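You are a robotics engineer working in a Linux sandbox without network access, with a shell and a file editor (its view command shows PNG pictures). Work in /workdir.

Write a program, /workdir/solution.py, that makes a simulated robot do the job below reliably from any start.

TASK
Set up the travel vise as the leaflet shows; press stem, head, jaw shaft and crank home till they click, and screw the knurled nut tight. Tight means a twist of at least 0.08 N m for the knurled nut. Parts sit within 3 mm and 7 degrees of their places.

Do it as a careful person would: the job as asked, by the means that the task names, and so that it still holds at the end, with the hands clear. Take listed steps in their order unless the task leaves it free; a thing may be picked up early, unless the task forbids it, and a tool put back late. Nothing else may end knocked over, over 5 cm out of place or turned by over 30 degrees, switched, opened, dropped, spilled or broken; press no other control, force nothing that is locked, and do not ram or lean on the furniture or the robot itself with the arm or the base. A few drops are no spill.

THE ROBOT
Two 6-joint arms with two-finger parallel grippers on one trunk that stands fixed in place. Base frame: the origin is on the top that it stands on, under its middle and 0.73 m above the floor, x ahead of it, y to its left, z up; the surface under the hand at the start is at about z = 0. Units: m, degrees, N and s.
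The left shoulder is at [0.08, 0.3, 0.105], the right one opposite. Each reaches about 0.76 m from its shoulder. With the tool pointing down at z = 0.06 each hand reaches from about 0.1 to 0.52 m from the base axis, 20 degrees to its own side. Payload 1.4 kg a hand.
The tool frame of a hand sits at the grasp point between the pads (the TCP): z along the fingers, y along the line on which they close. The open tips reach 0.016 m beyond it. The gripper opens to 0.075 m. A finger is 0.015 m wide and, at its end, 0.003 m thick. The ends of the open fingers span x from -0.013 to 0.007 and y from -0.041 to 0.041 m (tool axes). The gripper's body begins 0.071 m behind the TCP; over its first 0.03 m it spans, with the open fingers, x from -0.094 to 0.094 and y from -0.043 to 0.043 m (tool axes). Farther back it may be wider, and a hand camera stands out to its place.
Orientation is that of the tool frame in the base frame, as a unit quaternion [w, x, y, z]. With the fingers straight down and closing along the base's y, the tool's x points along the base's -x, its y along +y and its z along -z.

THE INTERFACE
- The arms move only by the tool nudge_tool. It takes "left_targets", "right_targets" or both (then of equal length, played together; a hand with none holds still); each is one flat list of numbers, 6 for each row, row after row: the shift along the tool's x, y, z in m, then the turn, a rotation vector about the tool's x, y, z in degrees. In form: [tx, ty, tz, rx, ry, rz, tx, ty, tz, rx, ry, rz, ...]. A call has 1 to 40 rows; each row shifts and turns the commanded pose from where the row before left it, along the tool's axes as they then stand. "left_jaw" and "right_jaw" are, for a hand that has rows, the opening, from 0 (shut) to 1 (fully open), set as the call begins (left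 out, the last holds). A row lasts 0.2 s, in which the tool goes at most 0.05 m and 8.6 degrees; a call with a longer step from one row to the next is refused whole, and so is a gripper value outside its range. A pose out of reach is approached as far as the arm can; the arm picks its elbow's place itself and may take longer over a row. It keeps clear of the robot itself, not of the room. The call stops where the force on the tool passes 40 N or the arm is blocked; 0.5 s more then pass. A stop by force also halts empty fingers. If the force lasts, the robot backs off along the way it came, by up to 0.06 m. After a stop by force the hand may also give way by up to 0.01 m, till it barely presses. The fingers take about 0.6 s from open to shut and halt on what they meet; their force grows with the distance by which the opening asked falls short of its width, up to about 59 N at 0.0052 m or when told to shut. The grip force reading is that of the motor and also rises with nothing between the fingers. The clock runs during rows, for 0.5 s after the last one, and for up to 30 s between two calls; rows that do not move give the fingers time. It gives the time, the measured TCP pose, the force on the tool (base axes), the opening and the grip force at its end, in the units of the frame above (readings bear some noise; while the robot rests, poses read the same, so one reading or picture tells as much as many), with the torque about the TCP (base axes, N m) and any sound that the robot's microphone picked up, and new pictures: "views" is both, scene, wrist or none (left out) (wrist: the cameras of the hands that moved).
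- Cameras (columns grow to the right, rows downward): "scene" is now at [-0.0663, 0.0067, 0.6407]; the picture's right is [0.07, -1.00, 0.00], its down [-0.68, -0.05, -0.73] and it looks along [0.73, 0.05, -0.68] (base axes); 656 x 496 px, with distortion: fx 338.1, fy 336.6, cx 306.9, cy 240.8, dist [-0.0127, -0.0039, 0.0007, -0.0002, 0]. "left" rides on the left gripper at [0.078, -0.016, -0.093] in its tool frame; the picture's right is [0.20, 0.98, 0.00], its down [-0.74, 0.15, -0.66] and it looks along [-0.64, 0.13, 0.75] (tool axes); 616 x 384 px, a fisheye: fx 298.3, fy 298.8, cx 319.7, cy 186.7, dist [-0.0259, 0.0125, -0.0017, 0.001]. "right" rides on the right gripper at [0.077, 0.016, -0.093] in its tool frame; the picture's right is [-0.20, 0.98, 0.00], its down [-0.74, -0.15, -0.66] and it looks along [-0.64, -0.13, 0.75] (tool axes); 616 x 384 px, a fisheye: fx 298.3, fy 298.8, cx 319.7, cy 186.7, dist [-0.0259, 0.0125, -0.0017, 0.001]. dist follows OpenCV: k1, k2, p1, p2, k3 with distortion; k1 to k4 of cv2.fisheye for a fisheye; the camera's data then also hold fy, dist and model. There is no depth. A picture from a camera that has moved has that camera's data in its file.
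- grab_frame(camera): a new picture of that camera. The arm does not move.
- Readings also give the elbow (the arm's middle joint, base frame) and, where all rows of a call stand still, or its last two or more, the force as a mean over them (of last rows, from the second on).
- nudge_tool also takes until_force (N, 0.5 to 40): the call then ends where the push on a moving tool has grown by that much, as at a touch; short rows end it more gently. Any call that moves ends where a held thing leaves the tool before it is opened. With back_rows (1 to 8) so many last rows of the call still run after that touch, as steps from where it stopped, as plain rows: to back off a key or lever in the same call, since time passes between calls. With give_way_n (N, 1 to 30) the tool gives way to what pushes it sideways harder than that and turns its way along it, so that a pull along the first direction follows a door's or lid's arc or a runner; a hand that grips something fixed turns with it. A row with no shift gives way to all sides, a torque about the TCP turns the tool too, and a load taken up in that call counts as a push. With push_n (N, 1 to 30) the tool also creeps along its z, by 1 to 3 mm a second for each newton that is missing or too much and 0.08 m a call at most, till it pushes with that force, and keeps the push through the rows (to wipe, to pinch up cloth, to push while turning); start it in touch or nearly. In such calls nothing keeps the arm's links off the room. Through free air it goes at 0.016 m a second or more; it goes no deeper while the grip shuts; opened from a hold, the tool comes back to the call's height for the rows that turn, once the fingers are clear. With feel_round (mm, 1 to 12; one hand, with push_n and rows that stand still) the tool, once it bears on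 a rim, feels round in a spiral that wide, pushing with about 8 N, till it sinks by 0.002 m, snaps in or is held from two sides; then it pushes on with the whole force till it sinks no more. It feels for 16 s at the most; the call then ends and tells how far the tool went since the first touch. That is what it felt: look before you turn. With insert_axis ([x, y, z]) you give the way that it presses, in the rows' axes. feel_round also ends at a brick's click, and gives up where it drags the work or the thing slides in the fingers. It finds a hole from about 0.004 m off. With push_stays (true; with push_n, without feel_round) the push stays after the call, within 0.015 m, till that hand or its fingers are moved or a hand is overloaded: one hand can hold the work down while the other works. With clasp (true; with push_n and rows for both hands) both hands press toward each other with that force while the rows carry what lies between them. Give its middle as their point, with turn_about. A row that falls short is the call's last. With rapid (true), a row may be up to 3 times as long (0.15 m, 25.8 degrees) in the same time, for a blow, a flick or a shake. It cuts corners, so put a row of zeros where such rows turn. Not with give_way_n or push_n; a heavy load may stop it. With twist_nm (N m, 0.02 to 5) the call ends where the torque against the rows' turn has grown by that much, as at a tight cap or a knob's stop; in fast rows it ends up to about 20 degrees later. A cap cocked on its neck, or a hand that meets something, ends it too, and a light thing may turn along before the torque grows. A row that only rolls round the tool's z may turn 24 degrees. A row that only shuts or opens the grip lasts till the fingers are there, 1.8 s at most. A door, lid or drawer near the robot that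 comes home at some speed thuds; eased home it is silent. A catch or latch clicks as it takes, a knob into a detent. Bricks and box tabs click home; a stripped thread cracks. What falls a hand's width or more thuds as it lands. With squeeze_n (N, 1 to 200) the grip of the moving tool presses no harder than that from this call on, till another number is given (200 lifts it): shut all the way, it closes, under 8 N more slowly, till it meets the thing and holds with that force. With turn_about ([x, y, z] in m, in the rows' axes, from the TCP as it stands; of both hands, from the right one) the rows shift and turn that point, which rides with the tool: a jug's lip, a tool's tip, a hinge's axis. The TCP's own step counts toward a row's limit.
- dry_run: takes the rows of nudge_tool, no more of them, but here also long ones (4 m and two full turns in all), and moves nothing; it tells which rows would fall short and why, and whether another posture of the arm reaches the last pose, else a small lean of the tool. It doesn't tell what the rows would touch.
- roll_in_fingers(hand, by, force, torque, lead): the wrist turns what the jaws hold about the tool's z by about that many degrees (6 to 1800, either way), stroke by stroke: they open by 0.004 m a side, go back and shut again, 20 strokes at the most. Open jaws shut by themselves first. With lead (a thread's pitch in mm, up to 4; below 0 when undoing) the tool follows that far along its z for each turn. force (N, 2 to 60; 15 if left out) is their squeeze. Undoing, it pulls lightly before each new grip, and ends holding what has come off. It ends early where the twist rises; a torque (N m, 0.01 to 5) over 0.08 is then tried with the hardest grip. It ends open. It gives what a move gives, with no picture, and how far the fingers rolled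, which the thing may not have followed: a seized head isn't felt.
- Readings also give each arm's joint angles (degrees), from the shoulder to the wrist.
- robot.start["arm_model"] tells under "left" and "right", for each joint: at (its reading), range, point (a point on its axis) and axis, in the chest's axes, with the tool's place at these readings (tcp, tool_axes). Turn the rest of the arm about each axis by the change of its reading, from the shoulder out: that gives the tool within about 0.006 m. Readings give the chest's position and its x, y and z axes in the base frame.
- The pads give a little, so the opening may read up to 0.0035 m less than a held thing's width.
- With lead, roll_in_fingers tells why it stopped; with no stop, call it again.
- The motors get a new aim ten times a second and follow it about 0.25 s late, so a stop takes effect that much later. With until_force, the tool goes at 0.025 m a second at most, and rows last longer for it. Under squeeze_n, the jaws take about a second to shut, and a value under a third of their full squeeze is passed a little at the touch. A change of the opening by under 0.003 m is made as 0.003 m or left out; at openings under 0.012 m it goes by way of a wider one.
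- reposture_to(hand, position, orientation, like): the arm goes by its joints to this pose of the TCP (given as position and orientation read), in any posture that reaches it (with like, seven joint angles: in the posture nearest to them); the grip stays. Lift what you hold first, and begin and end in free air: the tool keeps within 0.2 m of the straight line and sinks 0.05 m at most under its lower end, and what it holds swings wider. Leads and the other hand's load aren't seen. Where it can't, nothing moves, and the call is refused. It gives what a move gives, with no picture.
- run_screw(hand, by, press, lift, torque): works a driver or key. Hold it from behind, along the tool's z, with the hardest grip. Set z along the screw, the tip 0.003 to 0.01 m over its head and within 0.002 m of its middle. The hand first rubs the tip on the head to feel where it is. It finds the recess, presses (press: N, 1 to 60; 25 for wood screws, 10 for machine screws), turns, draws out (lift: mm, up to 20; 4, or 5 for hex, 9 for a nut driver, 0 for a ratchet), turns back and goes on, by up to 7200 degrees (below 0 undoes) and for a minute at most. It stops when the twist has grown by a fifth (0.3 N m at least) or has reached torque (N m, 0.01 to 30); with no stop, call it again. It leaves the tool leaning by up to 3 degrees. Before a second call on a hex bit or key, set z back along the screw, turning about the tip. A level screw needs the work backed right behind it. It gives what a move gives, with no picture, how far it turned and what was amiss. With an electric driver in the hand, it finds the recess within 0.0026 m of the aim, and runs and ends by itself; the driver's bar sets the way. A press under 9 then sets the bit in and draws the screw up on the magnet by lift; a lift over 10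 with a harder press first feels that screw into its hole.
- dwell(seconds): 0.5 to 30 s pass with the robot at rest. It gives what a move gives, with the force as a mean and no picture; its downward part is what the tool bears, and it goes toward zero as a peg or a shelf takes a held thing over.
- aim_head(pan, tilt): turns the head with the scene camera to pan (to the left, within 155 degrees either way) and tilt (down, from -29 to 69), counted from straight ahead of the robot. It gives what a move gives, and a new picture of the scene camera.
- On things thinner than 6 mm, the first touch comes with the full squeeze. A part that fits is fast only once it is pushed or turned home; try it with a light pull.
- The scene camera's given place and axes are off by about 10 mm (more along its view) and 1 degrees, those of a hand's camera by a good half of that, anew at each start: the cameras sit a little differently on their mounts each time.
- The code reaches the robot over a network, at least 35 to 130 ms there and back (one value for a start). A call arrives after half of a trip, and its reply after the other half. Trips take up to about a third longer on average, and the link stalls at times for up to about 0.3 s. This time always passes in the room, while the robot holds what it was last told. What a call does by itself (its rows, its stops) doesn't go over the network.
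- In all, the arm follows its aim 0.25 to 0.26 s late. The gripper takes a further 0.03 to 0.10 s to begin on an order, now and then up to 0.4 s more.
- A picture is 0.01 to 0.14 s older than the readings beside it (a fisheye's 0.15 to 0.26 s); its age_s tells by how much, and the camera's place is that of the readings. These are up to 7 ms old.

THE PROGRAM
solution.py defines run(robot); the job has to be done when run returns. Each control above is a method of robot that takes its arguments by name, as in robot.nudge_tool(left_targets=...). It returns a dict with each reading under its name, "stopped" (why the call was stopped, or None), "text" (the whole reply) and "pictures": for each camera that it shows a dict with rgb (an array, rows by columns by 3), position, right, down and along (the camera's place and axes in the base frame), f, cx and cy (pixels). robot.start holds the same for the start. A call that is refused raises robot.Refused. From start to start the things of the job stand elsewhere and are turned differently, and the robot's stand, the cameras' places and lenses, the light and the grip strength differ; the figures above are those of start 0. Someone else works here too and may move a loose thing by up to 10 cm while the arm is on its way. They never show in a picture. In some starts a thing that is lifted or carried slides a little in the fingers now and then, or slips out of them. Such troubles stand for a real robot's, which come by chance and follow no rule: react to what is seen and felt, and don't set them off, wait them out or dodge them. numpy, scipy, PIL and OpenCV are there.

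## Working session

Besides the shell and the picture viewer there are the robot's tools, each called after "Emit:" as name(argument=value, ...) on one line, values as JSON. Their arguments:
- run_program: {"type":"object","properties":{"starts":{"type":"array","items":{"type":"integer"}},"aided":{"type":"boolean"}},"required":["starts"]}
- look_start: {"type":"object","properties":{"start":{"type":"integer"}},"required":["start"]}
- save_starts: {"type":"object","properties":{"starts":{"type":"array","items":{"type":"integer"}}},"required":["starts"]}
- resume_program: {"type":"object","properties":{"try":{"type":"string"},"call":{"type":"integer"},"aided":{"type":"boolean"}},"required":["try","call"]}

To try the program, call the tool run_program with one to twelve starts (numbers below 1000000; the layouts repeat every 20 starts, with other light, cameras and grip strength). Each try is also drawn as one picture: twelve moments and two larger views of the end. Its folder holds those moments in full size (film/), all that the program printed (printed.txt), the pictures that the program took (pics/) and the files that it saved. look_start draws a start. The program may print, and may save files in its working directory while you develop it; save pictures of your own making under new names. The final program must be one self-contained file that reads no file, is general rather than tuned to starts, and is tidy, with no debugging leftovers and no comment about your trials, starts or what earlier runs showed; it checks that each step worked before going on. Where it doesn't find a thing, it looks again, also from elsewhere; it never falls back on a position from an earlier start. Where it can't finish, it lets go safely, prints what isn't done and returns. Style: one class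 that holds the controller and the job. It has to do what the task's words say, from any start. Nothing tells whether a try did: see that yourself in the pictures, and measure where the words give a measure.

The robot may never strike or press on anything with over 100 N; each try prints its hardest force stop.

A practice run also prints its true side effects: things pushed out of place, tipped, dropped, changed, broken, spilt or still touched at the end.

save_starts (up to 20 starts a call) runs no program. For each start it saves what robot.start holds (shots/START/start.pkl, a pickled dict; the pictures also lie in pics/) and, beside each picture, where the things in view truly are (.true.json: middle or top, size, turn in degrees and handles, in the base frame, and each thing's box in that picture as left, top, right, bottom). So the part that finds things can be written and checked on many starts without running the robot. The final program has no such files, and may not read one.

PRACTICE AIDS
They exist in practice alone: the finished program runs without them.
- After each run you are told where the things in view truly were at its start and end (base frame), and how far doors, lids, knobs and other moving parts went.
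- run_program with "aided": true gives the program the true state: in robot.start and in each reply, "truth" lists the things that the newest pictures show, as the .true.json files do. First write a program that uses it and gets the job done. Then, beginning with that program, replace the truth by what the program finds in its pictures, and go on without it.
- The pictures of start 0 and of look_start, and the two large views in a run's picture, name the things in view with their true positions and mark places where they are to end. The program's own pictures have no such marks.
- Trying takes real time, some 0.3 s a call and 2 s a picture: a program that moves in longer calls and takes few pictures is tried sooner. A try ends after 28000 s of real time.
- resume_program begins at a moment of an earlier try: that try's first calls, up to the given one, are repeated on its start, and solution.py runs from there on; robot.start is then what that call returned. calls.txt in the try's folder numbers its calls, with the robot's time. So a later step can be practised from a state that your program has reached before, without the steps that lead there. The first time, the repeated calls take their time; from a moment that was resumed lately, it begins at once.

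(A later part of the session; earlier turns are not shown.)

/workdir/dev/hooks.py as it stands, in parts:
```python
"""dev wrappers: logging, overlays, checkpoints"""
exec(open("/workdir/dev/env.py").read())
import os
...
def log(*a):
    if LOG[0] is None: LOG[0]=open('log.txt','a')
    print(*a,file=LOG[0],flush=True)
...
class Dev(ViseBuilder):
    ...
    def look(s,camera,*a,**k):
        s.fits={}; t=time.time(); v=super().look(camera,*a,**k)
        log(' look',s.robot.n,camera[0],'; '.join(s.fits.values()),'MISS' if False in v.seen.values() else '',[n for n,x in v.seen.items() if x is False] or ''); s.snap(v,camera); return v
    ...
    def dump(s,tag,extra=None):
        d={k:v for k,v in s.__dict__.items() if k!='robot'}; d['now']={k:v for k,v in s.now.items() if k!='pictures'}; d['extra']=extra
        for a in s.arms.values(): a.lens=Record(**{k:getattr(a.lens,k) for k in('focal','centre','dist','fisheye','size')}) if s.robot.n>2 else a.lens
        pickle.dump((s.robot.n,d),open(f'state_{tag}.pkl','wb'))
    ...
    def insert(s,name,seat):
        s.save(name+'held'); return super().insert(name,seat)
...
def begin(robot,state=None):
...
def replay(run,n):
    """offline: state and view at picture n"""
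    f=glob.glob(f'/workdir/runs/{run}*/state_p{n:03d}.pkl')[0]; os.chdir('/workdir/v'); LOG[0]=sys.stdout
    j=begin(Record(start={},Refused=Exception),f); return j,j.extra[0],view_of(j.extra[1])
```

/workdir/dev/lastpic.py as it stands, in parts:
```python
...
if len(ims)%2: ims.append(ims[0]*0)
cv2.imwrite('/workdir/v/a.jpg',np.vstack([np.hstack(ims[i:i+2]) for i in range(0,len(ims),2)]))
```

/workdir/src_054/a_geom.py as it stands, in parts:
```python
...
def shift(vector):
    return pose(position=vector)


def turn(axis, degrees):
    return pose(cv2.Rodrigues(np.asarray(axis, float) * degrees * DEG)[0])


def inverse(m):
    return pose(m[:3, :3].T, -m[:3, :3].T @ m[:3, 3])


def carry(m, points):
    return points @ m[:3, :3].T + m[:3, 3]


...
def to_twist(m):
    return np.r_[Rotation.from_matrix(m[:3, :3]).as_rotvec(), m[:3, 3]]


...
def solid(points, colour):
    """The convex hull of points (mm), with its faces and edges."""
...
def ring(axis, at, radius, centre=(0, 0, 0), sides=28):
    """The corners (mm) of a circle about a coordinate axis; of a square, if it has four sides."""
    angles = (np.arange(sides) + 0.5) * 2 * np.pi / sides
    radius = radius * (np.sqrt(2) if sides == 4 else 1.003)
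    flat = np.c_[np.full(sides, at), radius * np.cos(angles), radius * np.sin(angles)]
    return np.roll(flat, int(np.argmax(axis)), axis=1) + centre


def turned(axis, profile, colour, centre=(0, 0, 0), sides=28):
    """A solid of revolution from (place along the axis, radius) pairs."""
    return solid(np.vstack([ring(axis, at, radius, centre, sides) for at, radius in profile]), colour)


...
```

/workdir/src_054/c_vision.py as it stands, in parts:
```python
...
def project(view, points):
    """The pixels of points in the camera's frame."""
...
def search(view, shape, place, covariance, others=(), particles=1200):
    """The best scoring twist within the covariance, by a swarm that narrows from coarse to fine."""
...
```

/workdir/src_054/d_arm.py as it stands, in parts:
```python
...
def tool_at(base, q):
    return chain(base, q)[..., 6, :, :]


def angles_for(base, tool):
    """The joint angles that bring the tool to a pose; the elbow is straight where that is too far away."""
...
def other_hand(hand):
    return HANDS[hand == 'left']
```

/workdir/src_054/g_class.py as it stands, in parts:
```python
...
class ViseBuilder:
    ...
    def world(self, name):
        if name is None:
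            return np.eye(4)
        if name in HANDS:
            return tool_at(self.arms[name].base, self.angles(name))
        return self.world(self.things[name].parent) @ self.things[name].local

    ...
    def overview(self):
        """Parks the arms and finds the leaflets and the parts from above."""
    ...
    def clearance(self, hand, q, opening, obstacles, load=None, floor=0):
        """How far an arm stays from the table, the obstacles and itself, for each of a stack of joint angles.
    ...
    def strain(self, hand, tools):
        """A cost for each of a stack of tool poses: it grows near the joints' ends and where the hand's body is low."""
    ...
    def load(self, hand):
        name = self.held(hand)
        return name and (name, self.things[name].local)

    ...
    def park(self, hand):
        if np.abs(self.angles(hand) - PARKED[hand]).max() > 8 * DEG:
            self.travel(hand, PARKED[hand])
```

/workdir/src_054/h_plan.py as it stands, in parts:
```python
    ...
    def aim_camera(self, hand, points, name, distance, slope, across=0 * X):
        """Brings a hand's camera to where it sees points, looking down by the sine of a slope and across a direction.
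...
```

```bash
cd /workdir && cat > dev/t47.py <<'E'
from hooks import *
j,c,v=replay('054_start56',153)
im=cv2.resize(v.rgb[...,::-1].astype(np.uint8),None,fx=4,fy=4,interpolation=cv2.INTER_CUBIC); back=inverse(j.world(EYES['scene']))
for s in [box((23,97),(k*300-101,k*300+101),(0,20),DARK) for k in(1,-1)]+MAST[:1]:
    for a,b,_,_ in s.edges:
        p=project(v,carry(back,np.linspace(a,b,12)))
        for x in p: cv2.circle(im,tuple(np.rint(x*4+1.5).astype(int)),1,(0,255,0),-1)
cv2.imwrite('/workdir/v/a.jpg',cv2.resize(im[1380:,250:2350],None,fx=.75,fy=.75))
E
cd dev; python t47.py; grep -n "MAST" ../src/*.py | cut -c1-170
```

```text
../src/b_models.py:83:MAST = [turned(Z, [(0, 62), (25, 62)], DARK, sides=8),
../src/g_class.py:186:        found = [screen_of(MAST, back, 5 * MM)] if camera == 'scene' else []
../src/g_class.py:398:        return found + [(MAST, np.eye(4), ALOOF)]
../src/h_plan.py:61:        solids += [item[:2] for item in self.clutter] + [(MAST, np.eye(4))] + keep_site_free * [(WORK_ROOM, self.site)]
```

View /workdir/v/a.jpg

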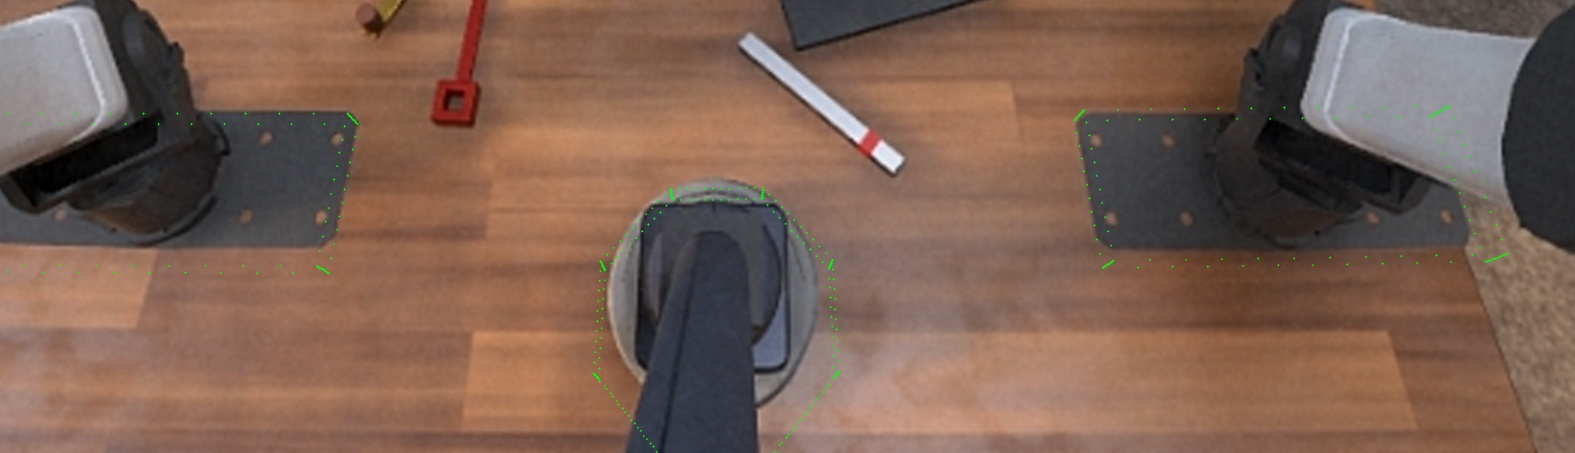

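```bash
cd /workdir && cat > solution.py <<'E'
import sys; sys.path.insert(0,'/workdir/dev')
from hooks import *
def run(robot):
    j=begin(robot); j.overview()
    for hand,pts in (('left',[[0,0,.05]]),('right',[[0,0,.05]]),('left',[[.06,-.22,.01]])):
        j.park(other_hand(hand))
        for across in (X,Y):
            ok=j.aim_camera(hand,np.array(pts),None,.3,.35,across); v=j.look(hand)
            im=cv2.resize(gam(v.rgb[...,::-1],.7),None,fx=2,fy=2,interpolation=cv2.INTER_CUBIC); back=inverse(j.world(EYES[hand]))
            for s in [box((23,97),(k*300-101,k*300+101),(0,20),DARK) for k in(1,-1)]+MAST:
                for a,b,_,_ in s.edges:
                    c=carry(back,np.linspace(a,b,25))
                    for x in project(v,c[c[:,2]>.05]): cv2.circle(im,tuple(np.rint(x*2+.5).astype(int)),1,(0,255,0),-1)
            cv2.imwrite(f'mast{j.robot.n}.jpg',im[::-1,::-1]); log(ok,j.robot.n,np.round(j.world(EYES[hand])[:3,3],3))
    j.park('left'); h='right'
    for yaw,lean in ((0,180),(90,180),(0,210),(0,230),(180,150)):
        T0=shift([.16,-.06,.03])@turn(Z,yaw)@turn(Y,lean)@shift(-PAD)
        for x in np.arange(.13,.04,-.01):
            T=shift([x,-.03,.011])@turn(Z,yaw)@turn(Y,lean)@shift(-PAD); q=angles_for(j.arms[h].base,T)
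            tw=to_twist(inverse(tool_at(j.arms[h].base,j.arms[h].aim))@T)
            r=j.robot.r.dry_run(right_targets=np.r_[tw[3:],tw[:3]/DEG].tolist())
            log(yaw,lean,round(x,2),np.round(q/DEG),[round(j.clearance(h,q[None],.03,[([m],np.eye(4),-.05)],floor=1)[0]*1000+0) for m in MAST],[round(j.clearance(h,q[None],.03,[([m],np.eye(4),0)],floor=1)[0]*1000) for m in MAST],r['text'][:160].replace('\n',' '))
E
```

```text
(no output)
```

Emit:
run_program(starts=[0])

```text
start 0: the program ran to its end; ended at 73 s after 62 calls; force stops 0; side effects: none; picture: runs/055_start0/film.png
truly, at the start (base frame, m): vise pedestal middle [0.458, -0.019, 0.016], turned -177.0 degrees; brass sleeve middle [0.467, 0.079, 0.018], turned -114.0 degrees; bobbin rest middle [0.292, 0.137, 0.023], turned 70.0 degrees; sight screen middle [0.45, -0.23, 0.033], turned 129.0 degrees; square stem middle [0.485, 0.17, 0.06], turned -90.0 degrees; vise head middle [0.345, -0.186, 0.011], turned -93.0 degrees; jaw shaft middle [0.305, -0.03, 0.024], turned 90.0 degrees; rotary crank middle [0.421, 0.211, 0.008], turned 131.0 degrees; knurled nut middle [0.373, -0.12, 0.007], turned -169.0 degrees; sun gear middle [0.39, 0.315, 0.021], turned -80.0 degrees; crank knob middle [0.318, 0.312, 0.01], turned -90.0 degrees; planet gear middle [0.475, 0.325, 0.006], turned -67.0 degrees; planet gear middle [0.405, 0.39, 0.006], turned -44.0 degrees; crank arm middle [0.314, 0.397, 0.009], turned -102.0 degrees; planet gear middle [0.485, 0.405, 0.006], turned -90.0 degrees; pin cap middle [0.303, 0.49, 0.006], turned -90.0 degrees
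truly, at the end (base frame, m): vise pedestal middle [0.458, -0.019, 0.016], turned -177.0 degrees; brass sleeve middle [0.467, 0.079, 0.018], turned -114.0 degrees; bobbin rest middle [0.292, 0.137, 0.023], turned 70.0 degrees; sight screen middle [0.45, -0.23, 0.033], turned 129.0 degrees; square stem middle [0.485, 0.17, 0.06], turned -90.0 degrees; vise head middle [0.345, -0.186, 0.011], turned -93.0 degrees; jaw shaft middle [0.305, -0.03, 0.024], turned 90.0 degrees; rotary crank middle [0.421, 0.211, 0.008], turned 131.0 degrees; knurled nut middle [0.373, -0.12, 0.007], turned -169.0 degrees; crank arm middle [0.314, 0.397, 0.009], turned -102.0 degrees; crank knob middle [0.318, 0.312, 0.01], turned -90.0 degrees; pin cap middle [0.303, 0.49, 0.006], turned -90.0 degrees; sun gear middle [0.39, 0.315, 0.021], turned -80.0 degrees; planet gear middle [0.405, 0.39, 0.006], turned -44.0 degrees; pin cap middle [0.299, 0.545, 0.006], turned -90.0 degrees; gear base middle [0.41, 0.54, 0.018], turned -90.0 degrees
```

```bash
cd /workdir && tail -52 runs/055_start0/log.txt | cut -c1-230 | awk 'NR<8 || NR%2==0'; python -c "
import cv2,glob,numpy as np
f=sorted(glob.glob('runs/055_start0/mast*.jpg')); print(f)
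ims=[cv2.resize(cv2.imread(x),(800,499),interpolation=cv2.INTER_AREA) for x in f]
cv2.imwrite('v/a.jpg',np.vstack([np.hstack(ims[i:i+2]) for i in range(0,len(ims)-1,2)]))"
```

```text
True 9 [ 0.15 -0.23  0.18]
 look 11 r   
True 11 [ 0.21 -0.19  0.15]
 look 14 l   
True 14 [0.13 0.05 0.13]
 look 16 l   
True 16 [ 0.27 -0.03  0.11]
0 180 0.13 [ 67.  10. 119.  52.  90.  67.] [30, 30] [30, 13] every row is in reach
0 180 0.11 [ 71.   8. 121.  51.  90.  71.] [30, 30] [30, -7] every row is in reach
0 180 0.09 [ 75.   7. 122.  51.  90.  75.] [30, 27] [23, -23] right hand would fall short: row 1 (row 1: the arm would meet the robot's body; short by 0.022 m and 2.0 degrees; no clear posture reaches the last pose from he
0 180 0.07 [ 79.   6. 123.  51.  90.  79.] [30, 23] [3, -27] right hand would fall short: row 1 (row 1: the arm would meet the robot's body; short by 0.034 m and 3.0 degrees; no clear posture reaches the last pose from he
0 180 0.05 [ 83.   5. 124.  51.  90.  83.] [30, 23] [-4, -27] right hand would fall short: row 1 (row 1: the arm would meet the robot's body; short by 0.026 m and 2.0 degrees; no clear posture reaches the last pose from he
90 180 0.12 [ 79.  15. 112.  53.  90. -11.] [30, 30] [30, 30] every row is in reach
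90 180 0.1 [ 83.  14. 113.  53.  90.  -7.] [30, 30] [16, 30] right hand would fall short: row 1 (row 1: the arm would meet the robot's body; short by 0.007 m and 2.0 degrees; no clear posture reaches the last pose from he
90 180 0.08 [ 86.  14. 113.  53.  90.  -4.] [30, 30] [-1, 11] right hand would fall short: row 1 (row 1: the arm would meet the robot's body; short by 0.031 m and 8.0 degrees; no clear posture reaches the last pose from he
90 180 0.06 [ 90.  14. 114.  53.  90.  -0.] [30, 30] [-4, -9] right hand would fall short: row 1 (row 1: the arm would meet the robot's body; short by 0.052 m and 13.0 degrees; no clear posture reaches the last pose from h
0 210 0.13 [ 54.  27. 107.  64.  66.  50.] [30, 30] [30, 30] every row is in reach
0 210 0.11 [ 57.  25. 111.  62.  65.  53.] [30, 30] [30, 30] every row is in reach
0 210 0.09 [ 60.  22. 114.  59.  64.  56.] [30, 30] [22, 30] every row is in reach
0 210 0.07 [ 63.  20. 117.  57.  63.  60.] [30, 30] [2, 17] every row is in reach
0 210 0.05 [ 67.  18. 120.  55.  63.  64.] [30, 30] [-4, -3] every row is in reach
0 230 0.12 [ 50.  41. 100.  76.  54.  38.] [30, 30] [30, 30] every row is in reach
0 230 0.1 [ 53.  39. 104.  72.  52.  41.] [30, 30] [30, 30] right hand would fall short: row 1 (row 1: joint 4 at its end (1 is at the shoulder); short by 0.315 m and 60.0 degrees; another posture of the arm reaches the 
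0 230 0.08 [ 56.  37. 108.  69.  51.  44.] [30, 30] [12, 30] right hand would fall short: row 1 (row 1: joint 4 at its end (1 is at the shoulder); short by 0.34 m and 64.0 degrees; another posture of the arm reaches the l
0 230 0.06 [ 59.  34. 112.  65.  49.  47.] [30, 30] [-3, 19] right hand would fall short: row 1 (row 1: joint 4 at its end (1 is at the shoulder); short by 0.358 m and 66.0 degrees; another posture of the arm reaches the 
180 150 0.13 [  66.   14.  115.   65.   63. -117.] [30, 30] [30, 30] right hand would fall short: row 1 (row 1: joint 4 at its end (1 is at the shoulder); short by 0.353 m and 121.0 degrees; another posture of the arm reaches the
180 150 0.11 [  70.   12.  117.   63.   62. -113.] [30, 30] [30, 30] right hand would fall short: row 1 (row 1: joint 4 at its end (1 is at the shoulder); short by 0.36 m and 121.0 degrees; another posture of the arm reaches the 
180 150 0.09 [  74.   10.  119.   60.   61. -109.] [30, 30] [19, 29] right hand would fall short: row 1 (row 1: joint 4 at its end (1 is at the shoulder); short by 0.368 m and 122.0 degrees; another posture of the arm reaches the
180 150 0.07 [  78.    8.  121.   58.   61. -104.] [30, 30] [1, 10] right hand would fall short: row 1 (row 1: joint 4 at its end (1 is at the shoulder); short by 0.375 m and 123.0 degrees; another posture of the arm reaches the
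180 150 0.05 [  82.    7.  122.   56.   60. -100.] [30, 30] [-4, -9] right hand would fall short: row 1 (row 1: joint 4 at its end (1 is at the shoulder); short by 0.386 m and 124.0 degrees; no clear posture reaches the last pose
['runs/055_start0/mast11.jpg', 'runs/055_start0/mast14.jpg', 'runs/055_start0/mast16.jpg', 'runs/055_start0/mast4.jpg', 'runs/055_start0/mast6.jpg', 'runs/055_start0/mast9.jpg']
```

View /workdir/v/a.jpg

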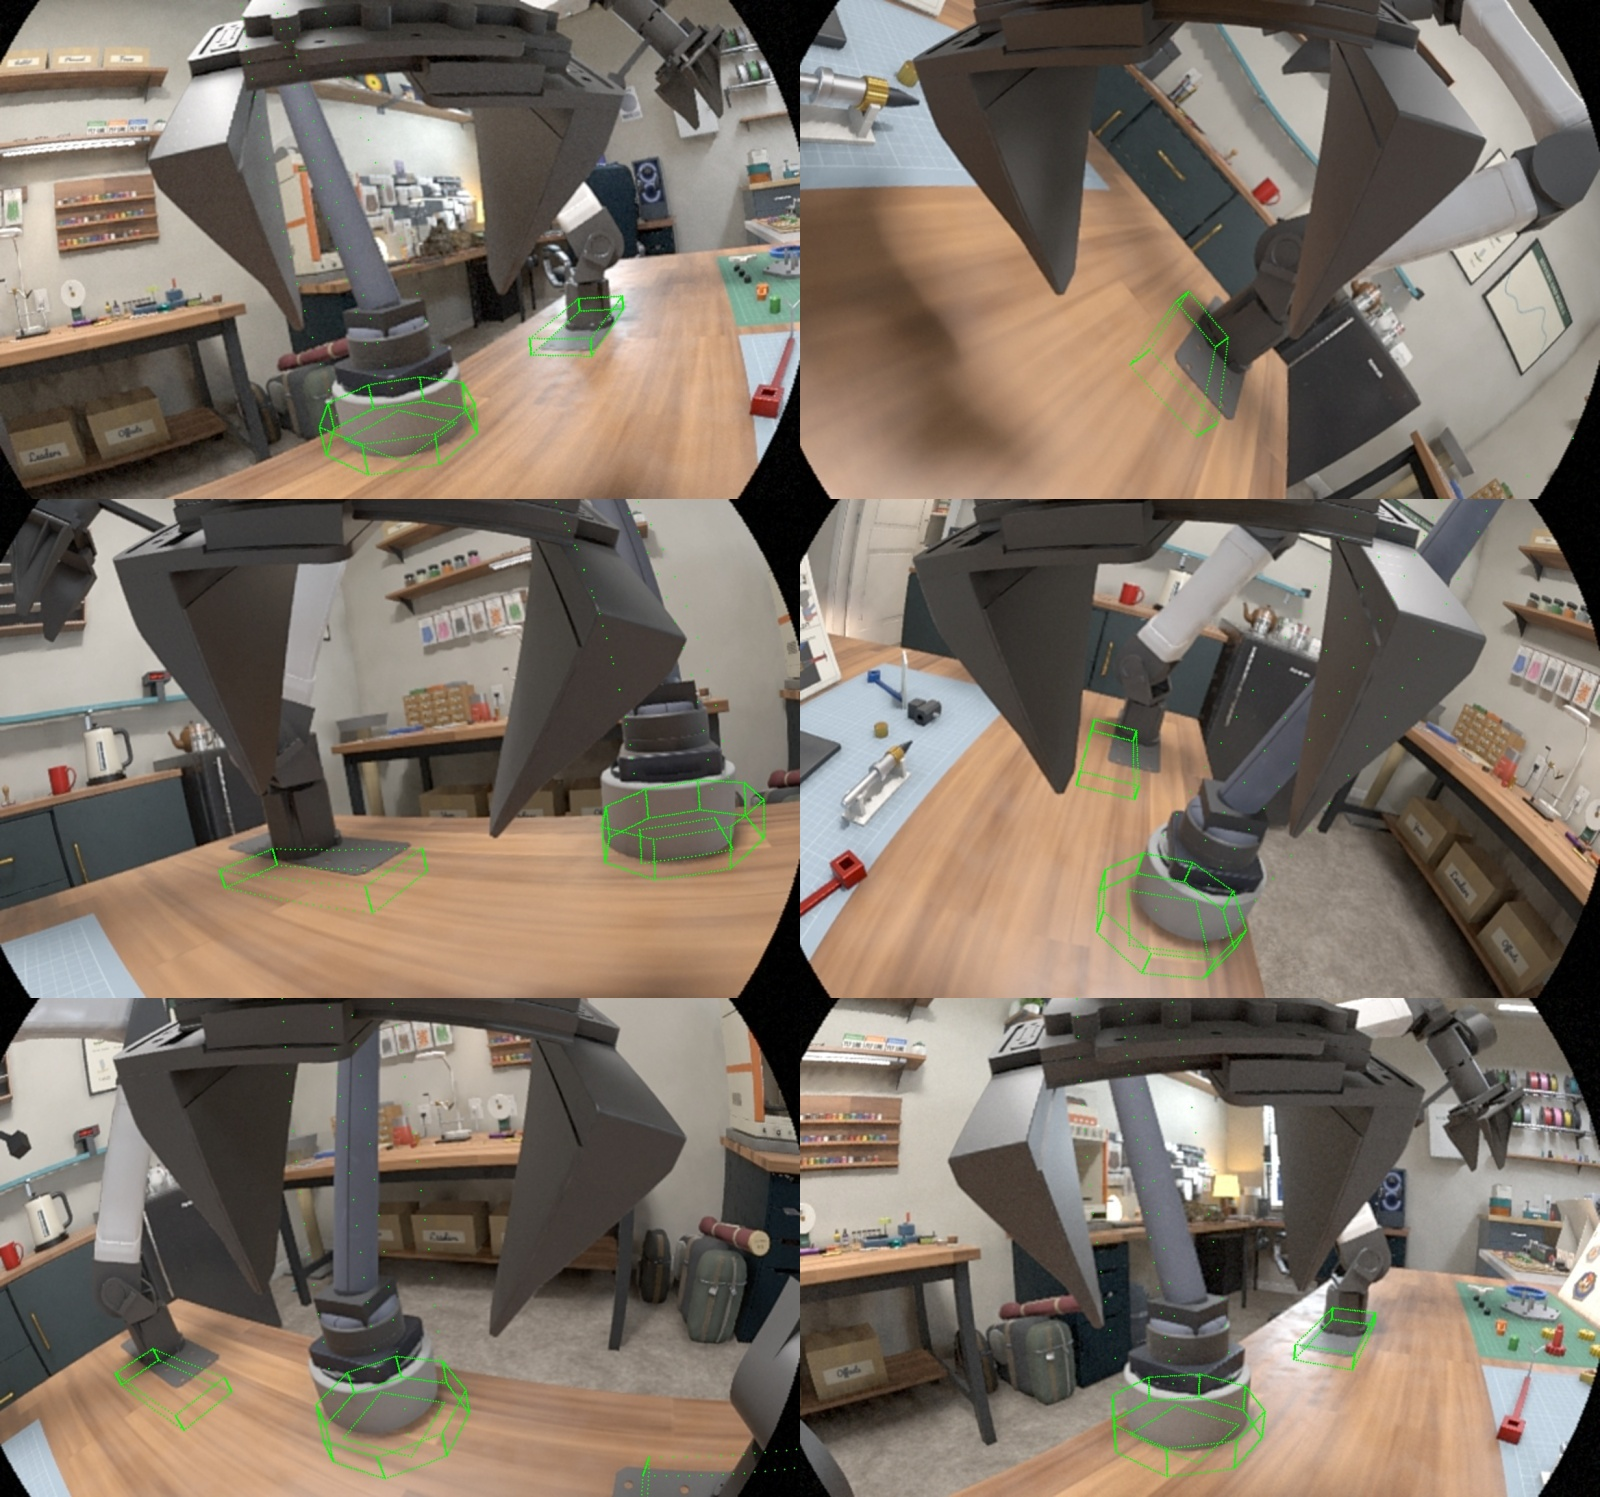

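```bash
cd /workdir && cat > solution.py <<'E'
import sys; sys.path.insert(0,'/workdir/dev')
from hooks import *
def run(robot):
    j=begin(robot); j.overview(); rng=np.random.default_rng(0); out=[]
    for h in HANDS:
        a=j.arms[h]; n=0
        while n<350:
            if n%2: p=[rng.uniform(.02,.13),rng.uniform(-.13,.13),rng.uniform(.008,.03)]
            else: p=[rng.uniform(.02,.2),a.base[1]*rng.uniform(.3,.8),rng.uniform(.008,.03)]
            T=shift(p)@turn(Z,rng.uniform(0,360))@turn(Y,rng.uniform(110,250))@turn(X,rng.uniform(-12,12))@shift(-PAD)
            if np.hypot(*p[:2])<.062 or not np.isfinite(j.strain(h,T[None])[0]): continue
            q=angles_for(a.base,T)
            if j.clearance(h,q[None],.03,[(MAST,np.eye(4),0)])[0]<-.012: continue
            tw=to_twist(inverse(tool_at(a.base,a.aim))@T); n+=1
            out.append((h,q,j.robot.r.dry_run(**{h+'_targets':np.r_[tw[3:],tw[:3]/DEG].tolist()})['text']))
    pickle.dump(out,open('dry.pkl','wb'))
E
```

```text
(no output)
```

Emit:
run_program(starts=[0])

```text
start 0: the program ran to its end; ended at 65 s after 702 calls; force stops 0; side effects: none; picture: runs/056_start0/film.png
truly, at the start (base frame, m): vise pedestal middle [0.458, -0.019, 0.016], turned -177.0 degrees; brass sleeve middle [0.467, 0.079, 0.018], turned -114.0 degrees; bobbin rest middle [0.292, 0.137, 0.023], turned 70.0 degrees; sight screen middle [0.45, -0.23, 0.033], turned 129.0 degrees; square stem middle [0.485, 0.17, 0.06], turned -90.0 degrees; vise head middle [0.345, -0.186, 0.011], turned -93.0 degrees; jaw shaft middle [0.305, -0.03, 0.024], turned 90.0 degrees; rotary crank middle [0.421, 0.211, 0.008], turned 131.0 degrees; knurled nut middle [0.373, -0.12, 0.007], turned -169.0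 degrees; sun gear middle [0.39, 0.315, 0.021], turned -80.0 degrees; crank knob middle [0.318, 0.312, 0.01], turned -90.0 degrees; planet gear middle [0.475, 0.325, 0.006], turned -67.0 degrees; planet gear middle [0.405, 0.39, 0.006], turned -44.0 degrees; crank arm middle [0.314, 0.397, 0.009], turned -102.0 degrees; planet gear middle [0.485, 0.405, 0.006], turned -90.0 degrees; pin cap middle [0.303, 0.49, 0.006], turned -90.0 degrees
truly, at the end (base frame, m): vise pedestal middle [0.458, -0.019, 0.016], turned -177.0 degrees; brass sleeve middle [0.467, 0.079, 0.018], turned -114.0 degrees; bobbin rest middle [0.292, 0.137, 0.023], turned 70.0 degrees; sight screen middle [0.45, -0.23, 0.033], turned 129.0 degrees; square stem middle [0.485, 0.17, 0.06], turned -90.0 degrees; vise head middle [0.345, -0.186, 0.011], turned -93.0 degrees; jaw shaft middle [0.305, -0.03, 0.024], turned 90.0 degrees; rotary crank middle [0.421, 0.211, 0.008], turned 131.0 degrees; knurled nut middle [0.373, -0.12, 0.007], turned -169.0 degrees; crank arm middle [0.314, 0.397, 0.009], turned -102.0 degrees; crank knob middle [0.318, 0.312, 0.01], turned -90.0 degrees; pin cap middle [0.303, 0.49, 0.006], turned -90.0 degrees; sun gear middle [0.39, 0.315, 0.021], turned -80.0 degrees; planet gear middle [0.405, 0.39, 0.006], turned -44.0 degrees; pin cap middle [0.299, 0.545, 0.006], turned -90.0 degrees; gear base middle [0.41, 0.54, 0.018], turned -90.0 degrees
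```

```bash
cd /workdir && cat > dev/t48.py <<'E'
from hooks import *
from collections import Counter
D=pickle.load(open('/workdir/runs/056_start0/dry.pkl','rb'))
print(Counter(re.sub(r'[-\d.]+','#',t)[:260] for h,q,t in D).most_common(8))
lab=np.array(['no clear posture' in t for h,q,t in D]); print(lab.sum(),len(lab))
j=begin(Record(start={},Refused=Exception),'/workdir/runs/054_start56/state_t376.pkl')
Q={h:np.array([q for g,q,t in D if g==h]) for h in HANDS}
def cl(ob): return np.concatenate([j.clearance(h,Q[h],.03,ob,floor=1) for h in HANDS])
E4=np.eye(4); own=cl([])
def rep(tag,c): print(tag,'accepted',(c>0).sum(),'of them refused',(lab&(c>0)).sum(),' rejected but fine',(~lab&(c<=0)).sum())
rep('self only',own); rep('now',cl([(MAST,E4,ALOOF)]))
foot=[turned(Z,[(0,53),(42,53)],DARK,sides=12)]
plates=[box((23,97),(k*300-101,k*300+101),(0,20),DARK) for k in(1,-1)]
for r,z0,z1 in ((40,45,100),(52,55,115),(52,55,150),(60,55,115),(45,55,200),(60,70,200)):
    up=[turned(Z,[(z0,r),(z1,r)],DARK,sides=12),MAST[1]]
    up[1]=solid(np.vstack([ring(Z,z1,32,(-z1/5.2,0,0),4),ring(Z,520,30,(-100,0,0),4)]),DARK)
    for m in(.005,.012): c=cl([(foot+plates,E4,m),(up,E4,ALOOF)]); rep((r,z0,z1,m),c)
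c=cl([(foot+plates,E4,.005),(up,E4,ALOOF)])
for i in np.nonzero(lab&(c>0))[0][:14]:
    h,q,t=D[i]; T=tool_at(j.arms[h].base,q); print(h,np.round(q/DEG),np.round(T[:3,3]*1000),np.round(T[:3,2],1),round(own[i]*1000),t[40:130])
E
cd dev; python t48.py
```

```text
[('every row is in reach', 403), ("right hand would fall short: row # (row #: the arm would meet the robot's body; short by # m and # degrees; no clear posture reaches the last pose from here; it does with the tool turned by [#, #, #] degrees about the base axes)", 33), ("left hand would fall short: row # (row #: the arm would meet the robot's body; short by # m and # degrees; no clear posture reaches the last pose from here; it does with the tool turned by [#, #, #] degrees about the base axes)", 32), ("right hand would fall short: row # (row #: the arm would meet the robot's body; short by # m and # degrees; no clear posture reaches the last pose from here)", 32), ("right hand would fall short: row # (row #: the arm would meet the robot's body; short by # m and # degrees; another posture of the arm reaches the last pose)", 31), ('left hand would fall short: row # (row #: joint # at its end (# is at the shoulder); short by # m and # degrees; another posture of the arm reaches the last pose)', 29), ('left hand would fall short: row # (row #: joint # at its end (# is at the shoulder); short by # m and # degrees; no clear posture reaches the last pose from here; it does with the tool turned by [#, #, #] degrees about the base axes)', 28), ("left hand would fall short: row # (row #: the arm would meet the robot's body; short by # m and # degrees; another posture of the arm reaches the last pose)", 27)]
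187 700
self only accepted 631 of them refused 145  rejected but fine 27
now accepted 397 of them refused 50  rejected but fine 166
(40, 45, 100, 0.005) accepted 376 of them refused 43  rejected but fine 180
(40, 45, 100, 0.012) accepted 371 of them refused 39  rejected but fine 181
(52, 55, 115, 0.005) accepted 310 of them refused 40  rejected but fine 243
(52, 55, 115, 0.012) accepted 306 of them refused 37  rejected but fine 244
(52, 55, 150, 0.005) accepted 286 of them refused 32  rejected but fine 259
(52, 55, 150, 0.012) accepted 282 of them refused 29  rejected but fine 260
(60, 55, 115, 0.005) accepted 264 of them refused 37  rejected but fine 286
(60, 55, 115, 0.012) accepted 260 of them refused 34  rejected but fine 287
(45, 55, 200, 0.005) accepted 310 of them refused 31  rejected but fine 234
(45, 55, 200, 0.012) accepted 306 of them refused 28  rejected but fine 235
(60, 70, 200, 0.005) accepted 234 of them refused 22  rejected but fine 301
(60, 70, 200, 0.012) accepted 231 of them refused 20  rejected but fine 302
left [-56. -32. 149.  63. 124. 100.] [ 86. 157.  37.] [-0.5 -0.3 -0.8] 3 : joint 4 at its end (1 is at the shoulder); short by 0.199 m and 97.0 degrees; no clear p
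left [-73. -27. 148.  48.  86. -58.] [ 84. 133.  23.] [ 0.1 -0.2 -1. ] 30 : the arm would meet the robot's body; short by 0.026 m and 3.0 degrees; no clear posture 
left [-36. -11. 152.  48. 122. -89.] [ 99. 119.  21.] [-0.4 -0.3 -0.8] 20 : the arm would meet the robot's body; short by 0.032 m and 6.0 degrees; no clear posture 
left [-71.  -3. 141.  64.  70.  61.] [185. 221.  34.] [ 0.2  0.4 -0.9] 14 : the arm would meet the robot's body; short by 0.011 m and 6.0 degrees; no clear posture 
left [-95. -42. 156.  46.  67. -43.] [ 83. 156.  20.] [ 0.4 -0.3 -0.9] 2 : the arm would meet the robot's body; short by 0.187 m and 35.0 degrees; no clear posture
left [-52. -19. 144.  60.  81. -88.] [136. 175.  20.] [ 0.1  0.2 -1. ] 24 : the arm would meet the robot's body; short by 0.009 m and 1.0 degrees; no clear posture 
left [-55. -37. 150.  60.  72. -80.] [144. 196.  31.] [ 0.3  0.1 -0.9] 1 : the arm would meet the robot's body; short by 0.07 m and 3.0 degrees; no clear posture r
left [-67. -21. 144.  67. 100.  99.] [122. 189.  26.] [-0.2  0.1 -1. ] 3 : joint 4 at its end (1 is at the shoulder); short by 0.226 m and 111.0 degrees; no clear 
left [-55. -31. 153.  47. 127.  73.] [ 92. 136.  21.] [-0.4 -0.5 -0.8] 16 : the arm would meet the robot's body; short by 0.122 m and 50.0 degrees; no clear posture
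left [-47. -36. 161.  44. 116. -99.] [ 77. 115.  32.] [-0.2 -0.4 -0.9] 4 : the arm would meet the robot's body; short by 0.104 m and 17.0 degrees; no clear posture
left [-69. -14. 142.  63.  85.  67.] [155. 203.  29.] [ 0.   0.2 -1. ] 11 : the arm would meet the robot's body; short by 0.017 m and 9.0 degrees; no clear posture 
right [ 74. -39. 152.  47.  75. -55.] [  98. -140.   34.] [-0.2  0.4 -0.9] 1 1: the arm would meet the robot's body; short by 0.08 m and 33.0 degrees; no clear posture
right [ 63. -19. 151.  54.  69.  69.] [  24. -152.   24.] [-0.4  0.1 -0.9] 6 1: the arm would meet the robot's body; short by 0.197 m and 29.0 degrees; no clear postur
right [ 66. -14. 142.  62.  84. -77.] [ 136. -187.   20.] [-0.2 -0.1 -1. ] 19 1: the arm would meet the robot's body; short by 0.069 m and 35.0 degrees; no clear postur
```

```bash
cd /workdir && cat > dev/t48.py <<'E'
from hooks import *
from scipy.optimize import differential_evolution
D=pickle.load(open('/workdir/runs/056_start0/dry.pkl','rb'))
def short(t): 
    m=re.search(r'short by ([\d.]+) m',t); return float(m[1]) if m else 0
D=[d for d in D if 'in reach' in d[2] or 'no clear posture' in d[2] and "robot's body" in d[2] and short(d[2])<.08]
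lab=np.array(['no clear posture' in t for h,q,t in D]); print(lab.sum(),len(lab))
j=begin(Record(start={},Refused=Exception),'/workdir/runs/054_start56/state_t376.pkl')
Q={h:np.array([q for g,q,t in D if g==h]) for h in HANDS}
def cl(ob): return np.concatenate([j.clearance(h,Q[h],.03,ob,floor=1) for h in HANDS])
E4=np.eye(4); own=cl([])
def rep(tag,c): print(tag,'accepted',(c>0).sum(),'of them refused',(lab&(c>0)).sum(),' rejected but fine',(~lab&(c<=0)).sum())
rep('self only',own); rep('now',cl([(MAST,E4,ALOOF)]))
def base(z,grow=0): return [box((23-grow,97+grow),(k*300-101-grow,k*300+101+grow),(0,z),DARK) for k in(1,-1)]
for z,g in itertools.product((20,45,70,100),(0,12,24)): rep((z,g),cl([(MAST,E4,ALOOF),(base(z+g,g),E4,0)]))
c=cl([(MAST,E4,ALOOF),(base(70,12),E4,0)])
for i in np.nonzero(lab&(c>0))[0][:14]:
    h,q,t=D[i]; T=tool_at(j.arms[h].base,q); print(h,np.round(q/DEG),np.round(T[:3,3]*1000),np.round(T[:3,2],1),np.round(T[:3,0],1),round(own[i]*1000),short(t))
E
cd dev; python t48.py
```

```text
73 476
self only accepted 446 of them refused 63  rejected but fine 20
now accepted 318 of them refused 17  rejected but fine 102
(20, 0) accepted 316 of them refused 16  rejected but fine 103
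(20, 12) accepted 310 of them refused 13  rejected but fine 106
(20, 24) accepted 291 of them refused 6  rejected but fine 118
(45, 0) accepted 314 of them refused 15  rejected but fine 104
(45, 12) accepted 297 of them refused 5  rejected but fine 111
(45, 24) accepted 261 of them refused 2  rejected but fine 144
(70, 0) accepted 297 of them refused 11  rejected but fine 117
(70, 12) accepted 156 of them refused 1  rejected but fine 248
(70, 24) accepted 0 of them refused 0  rejected but fine 403
(100, 0) accepted 0 of them refused 0  rejected but fine 403
(100, 12) accepted 0 of them refused 0  rejected but fine 403
(100, 24) accepted 0 of them refused 0  rejected but fine 403
left [-84. -10. 143.   4.  85.   6.] [110. -21.  34.] [ 0.1 -0.7 -0.7] [ 0.   0.7 -0.7] 30 0.004
left [-80.  25. 105.  77.  91.   6.] [95. 96. 38.] [-0.1  0.5 -0.9] [-0.   0.9  0.5] 30 0.006
right [ 85. -21. 142.  55.  88. -54.] [ 104. -149.   34.] [-0.   0.1 -1. ] [ 0.7 -0.7 -0.1] 8 0.073
```

```bash
cd /workdir && python - <<'E'
s=open('dev/t48.py').read()
s=s[:s.index('for z,g in')]+'''
B=(base(35),E4,ALOOF); rep('plates',cl([(MAST,E4,ALOOF),B]))
foot=[turned(Z,[(0,53),(42,53)],DARK,sides=12)]
for r,z0,sides in ((32,0,4),(32,60,4),(36,60,8),(42,70,8),(30,70,8),(48,80,8)):
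    up=[solid(np.vstack([ring(Z,z0,r,(-z0/5.2,0,0),sides),ring(Z,520,30,(-100,0,0),4)]),DARK)]
    rep((r,z0,sides),cl([(up,E4,ALOOF),(foot,E4,.003),B]))
    up=[solid(np.vstack([ring(Z,z0,r,(0,0,0),sides),ring(Z,520,30,(-100,0,0),4)]),DARK)]
    rep((r,z0,sides,'c'),cl([(up,E4,ALOOF),(foot,E4,.003),B]))
'''
open('dev/t48.py','w').write(s)
E
cd dev; python t48.py
```

```text
73 476
self only accepted 446 of them refused 63  rejected but fine 20
now accepted 318 of them refused 17  rejected but fine 102
plates accepted 299 of them refused 6  rejected but fine 110
(32, 0, 4) accepted 312 of them refused 9  rejected but fine 100
(32, 0, 4, 'c') accepted 312 of them refused 9  rejected but fine 100
(32, 60, 4) accepted 317 of them refused 9  rejected but fine 95
(32, 60, 4, 'c') accepted 291 of them refused 4  rejected but fine 116
(36, 60, 8) accepted 337 of them refused 11  rejected but fine 77
(36, 60, 8, 'c') accepted 311 of them refused 4  rejected but fine 96
(42, 70, 8) accepted 321 of them refused 7  rejected but fine 89
(42, 70, 8, 'c') accepted 291 of them refused 4  rejected but fine 116
(30, 70, 8) accepted 346 of them refused 16  rejected but fine 73
(30, 70, 8, 'c') accepted 319 of them refused 6  rejected but fine 90
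(48, 80, 8) accepted 301 of them refused 5  rejected but fine 107
(48, 80, 8, 'c') accepted 259 of them refused 4  rejected but fine 148
```

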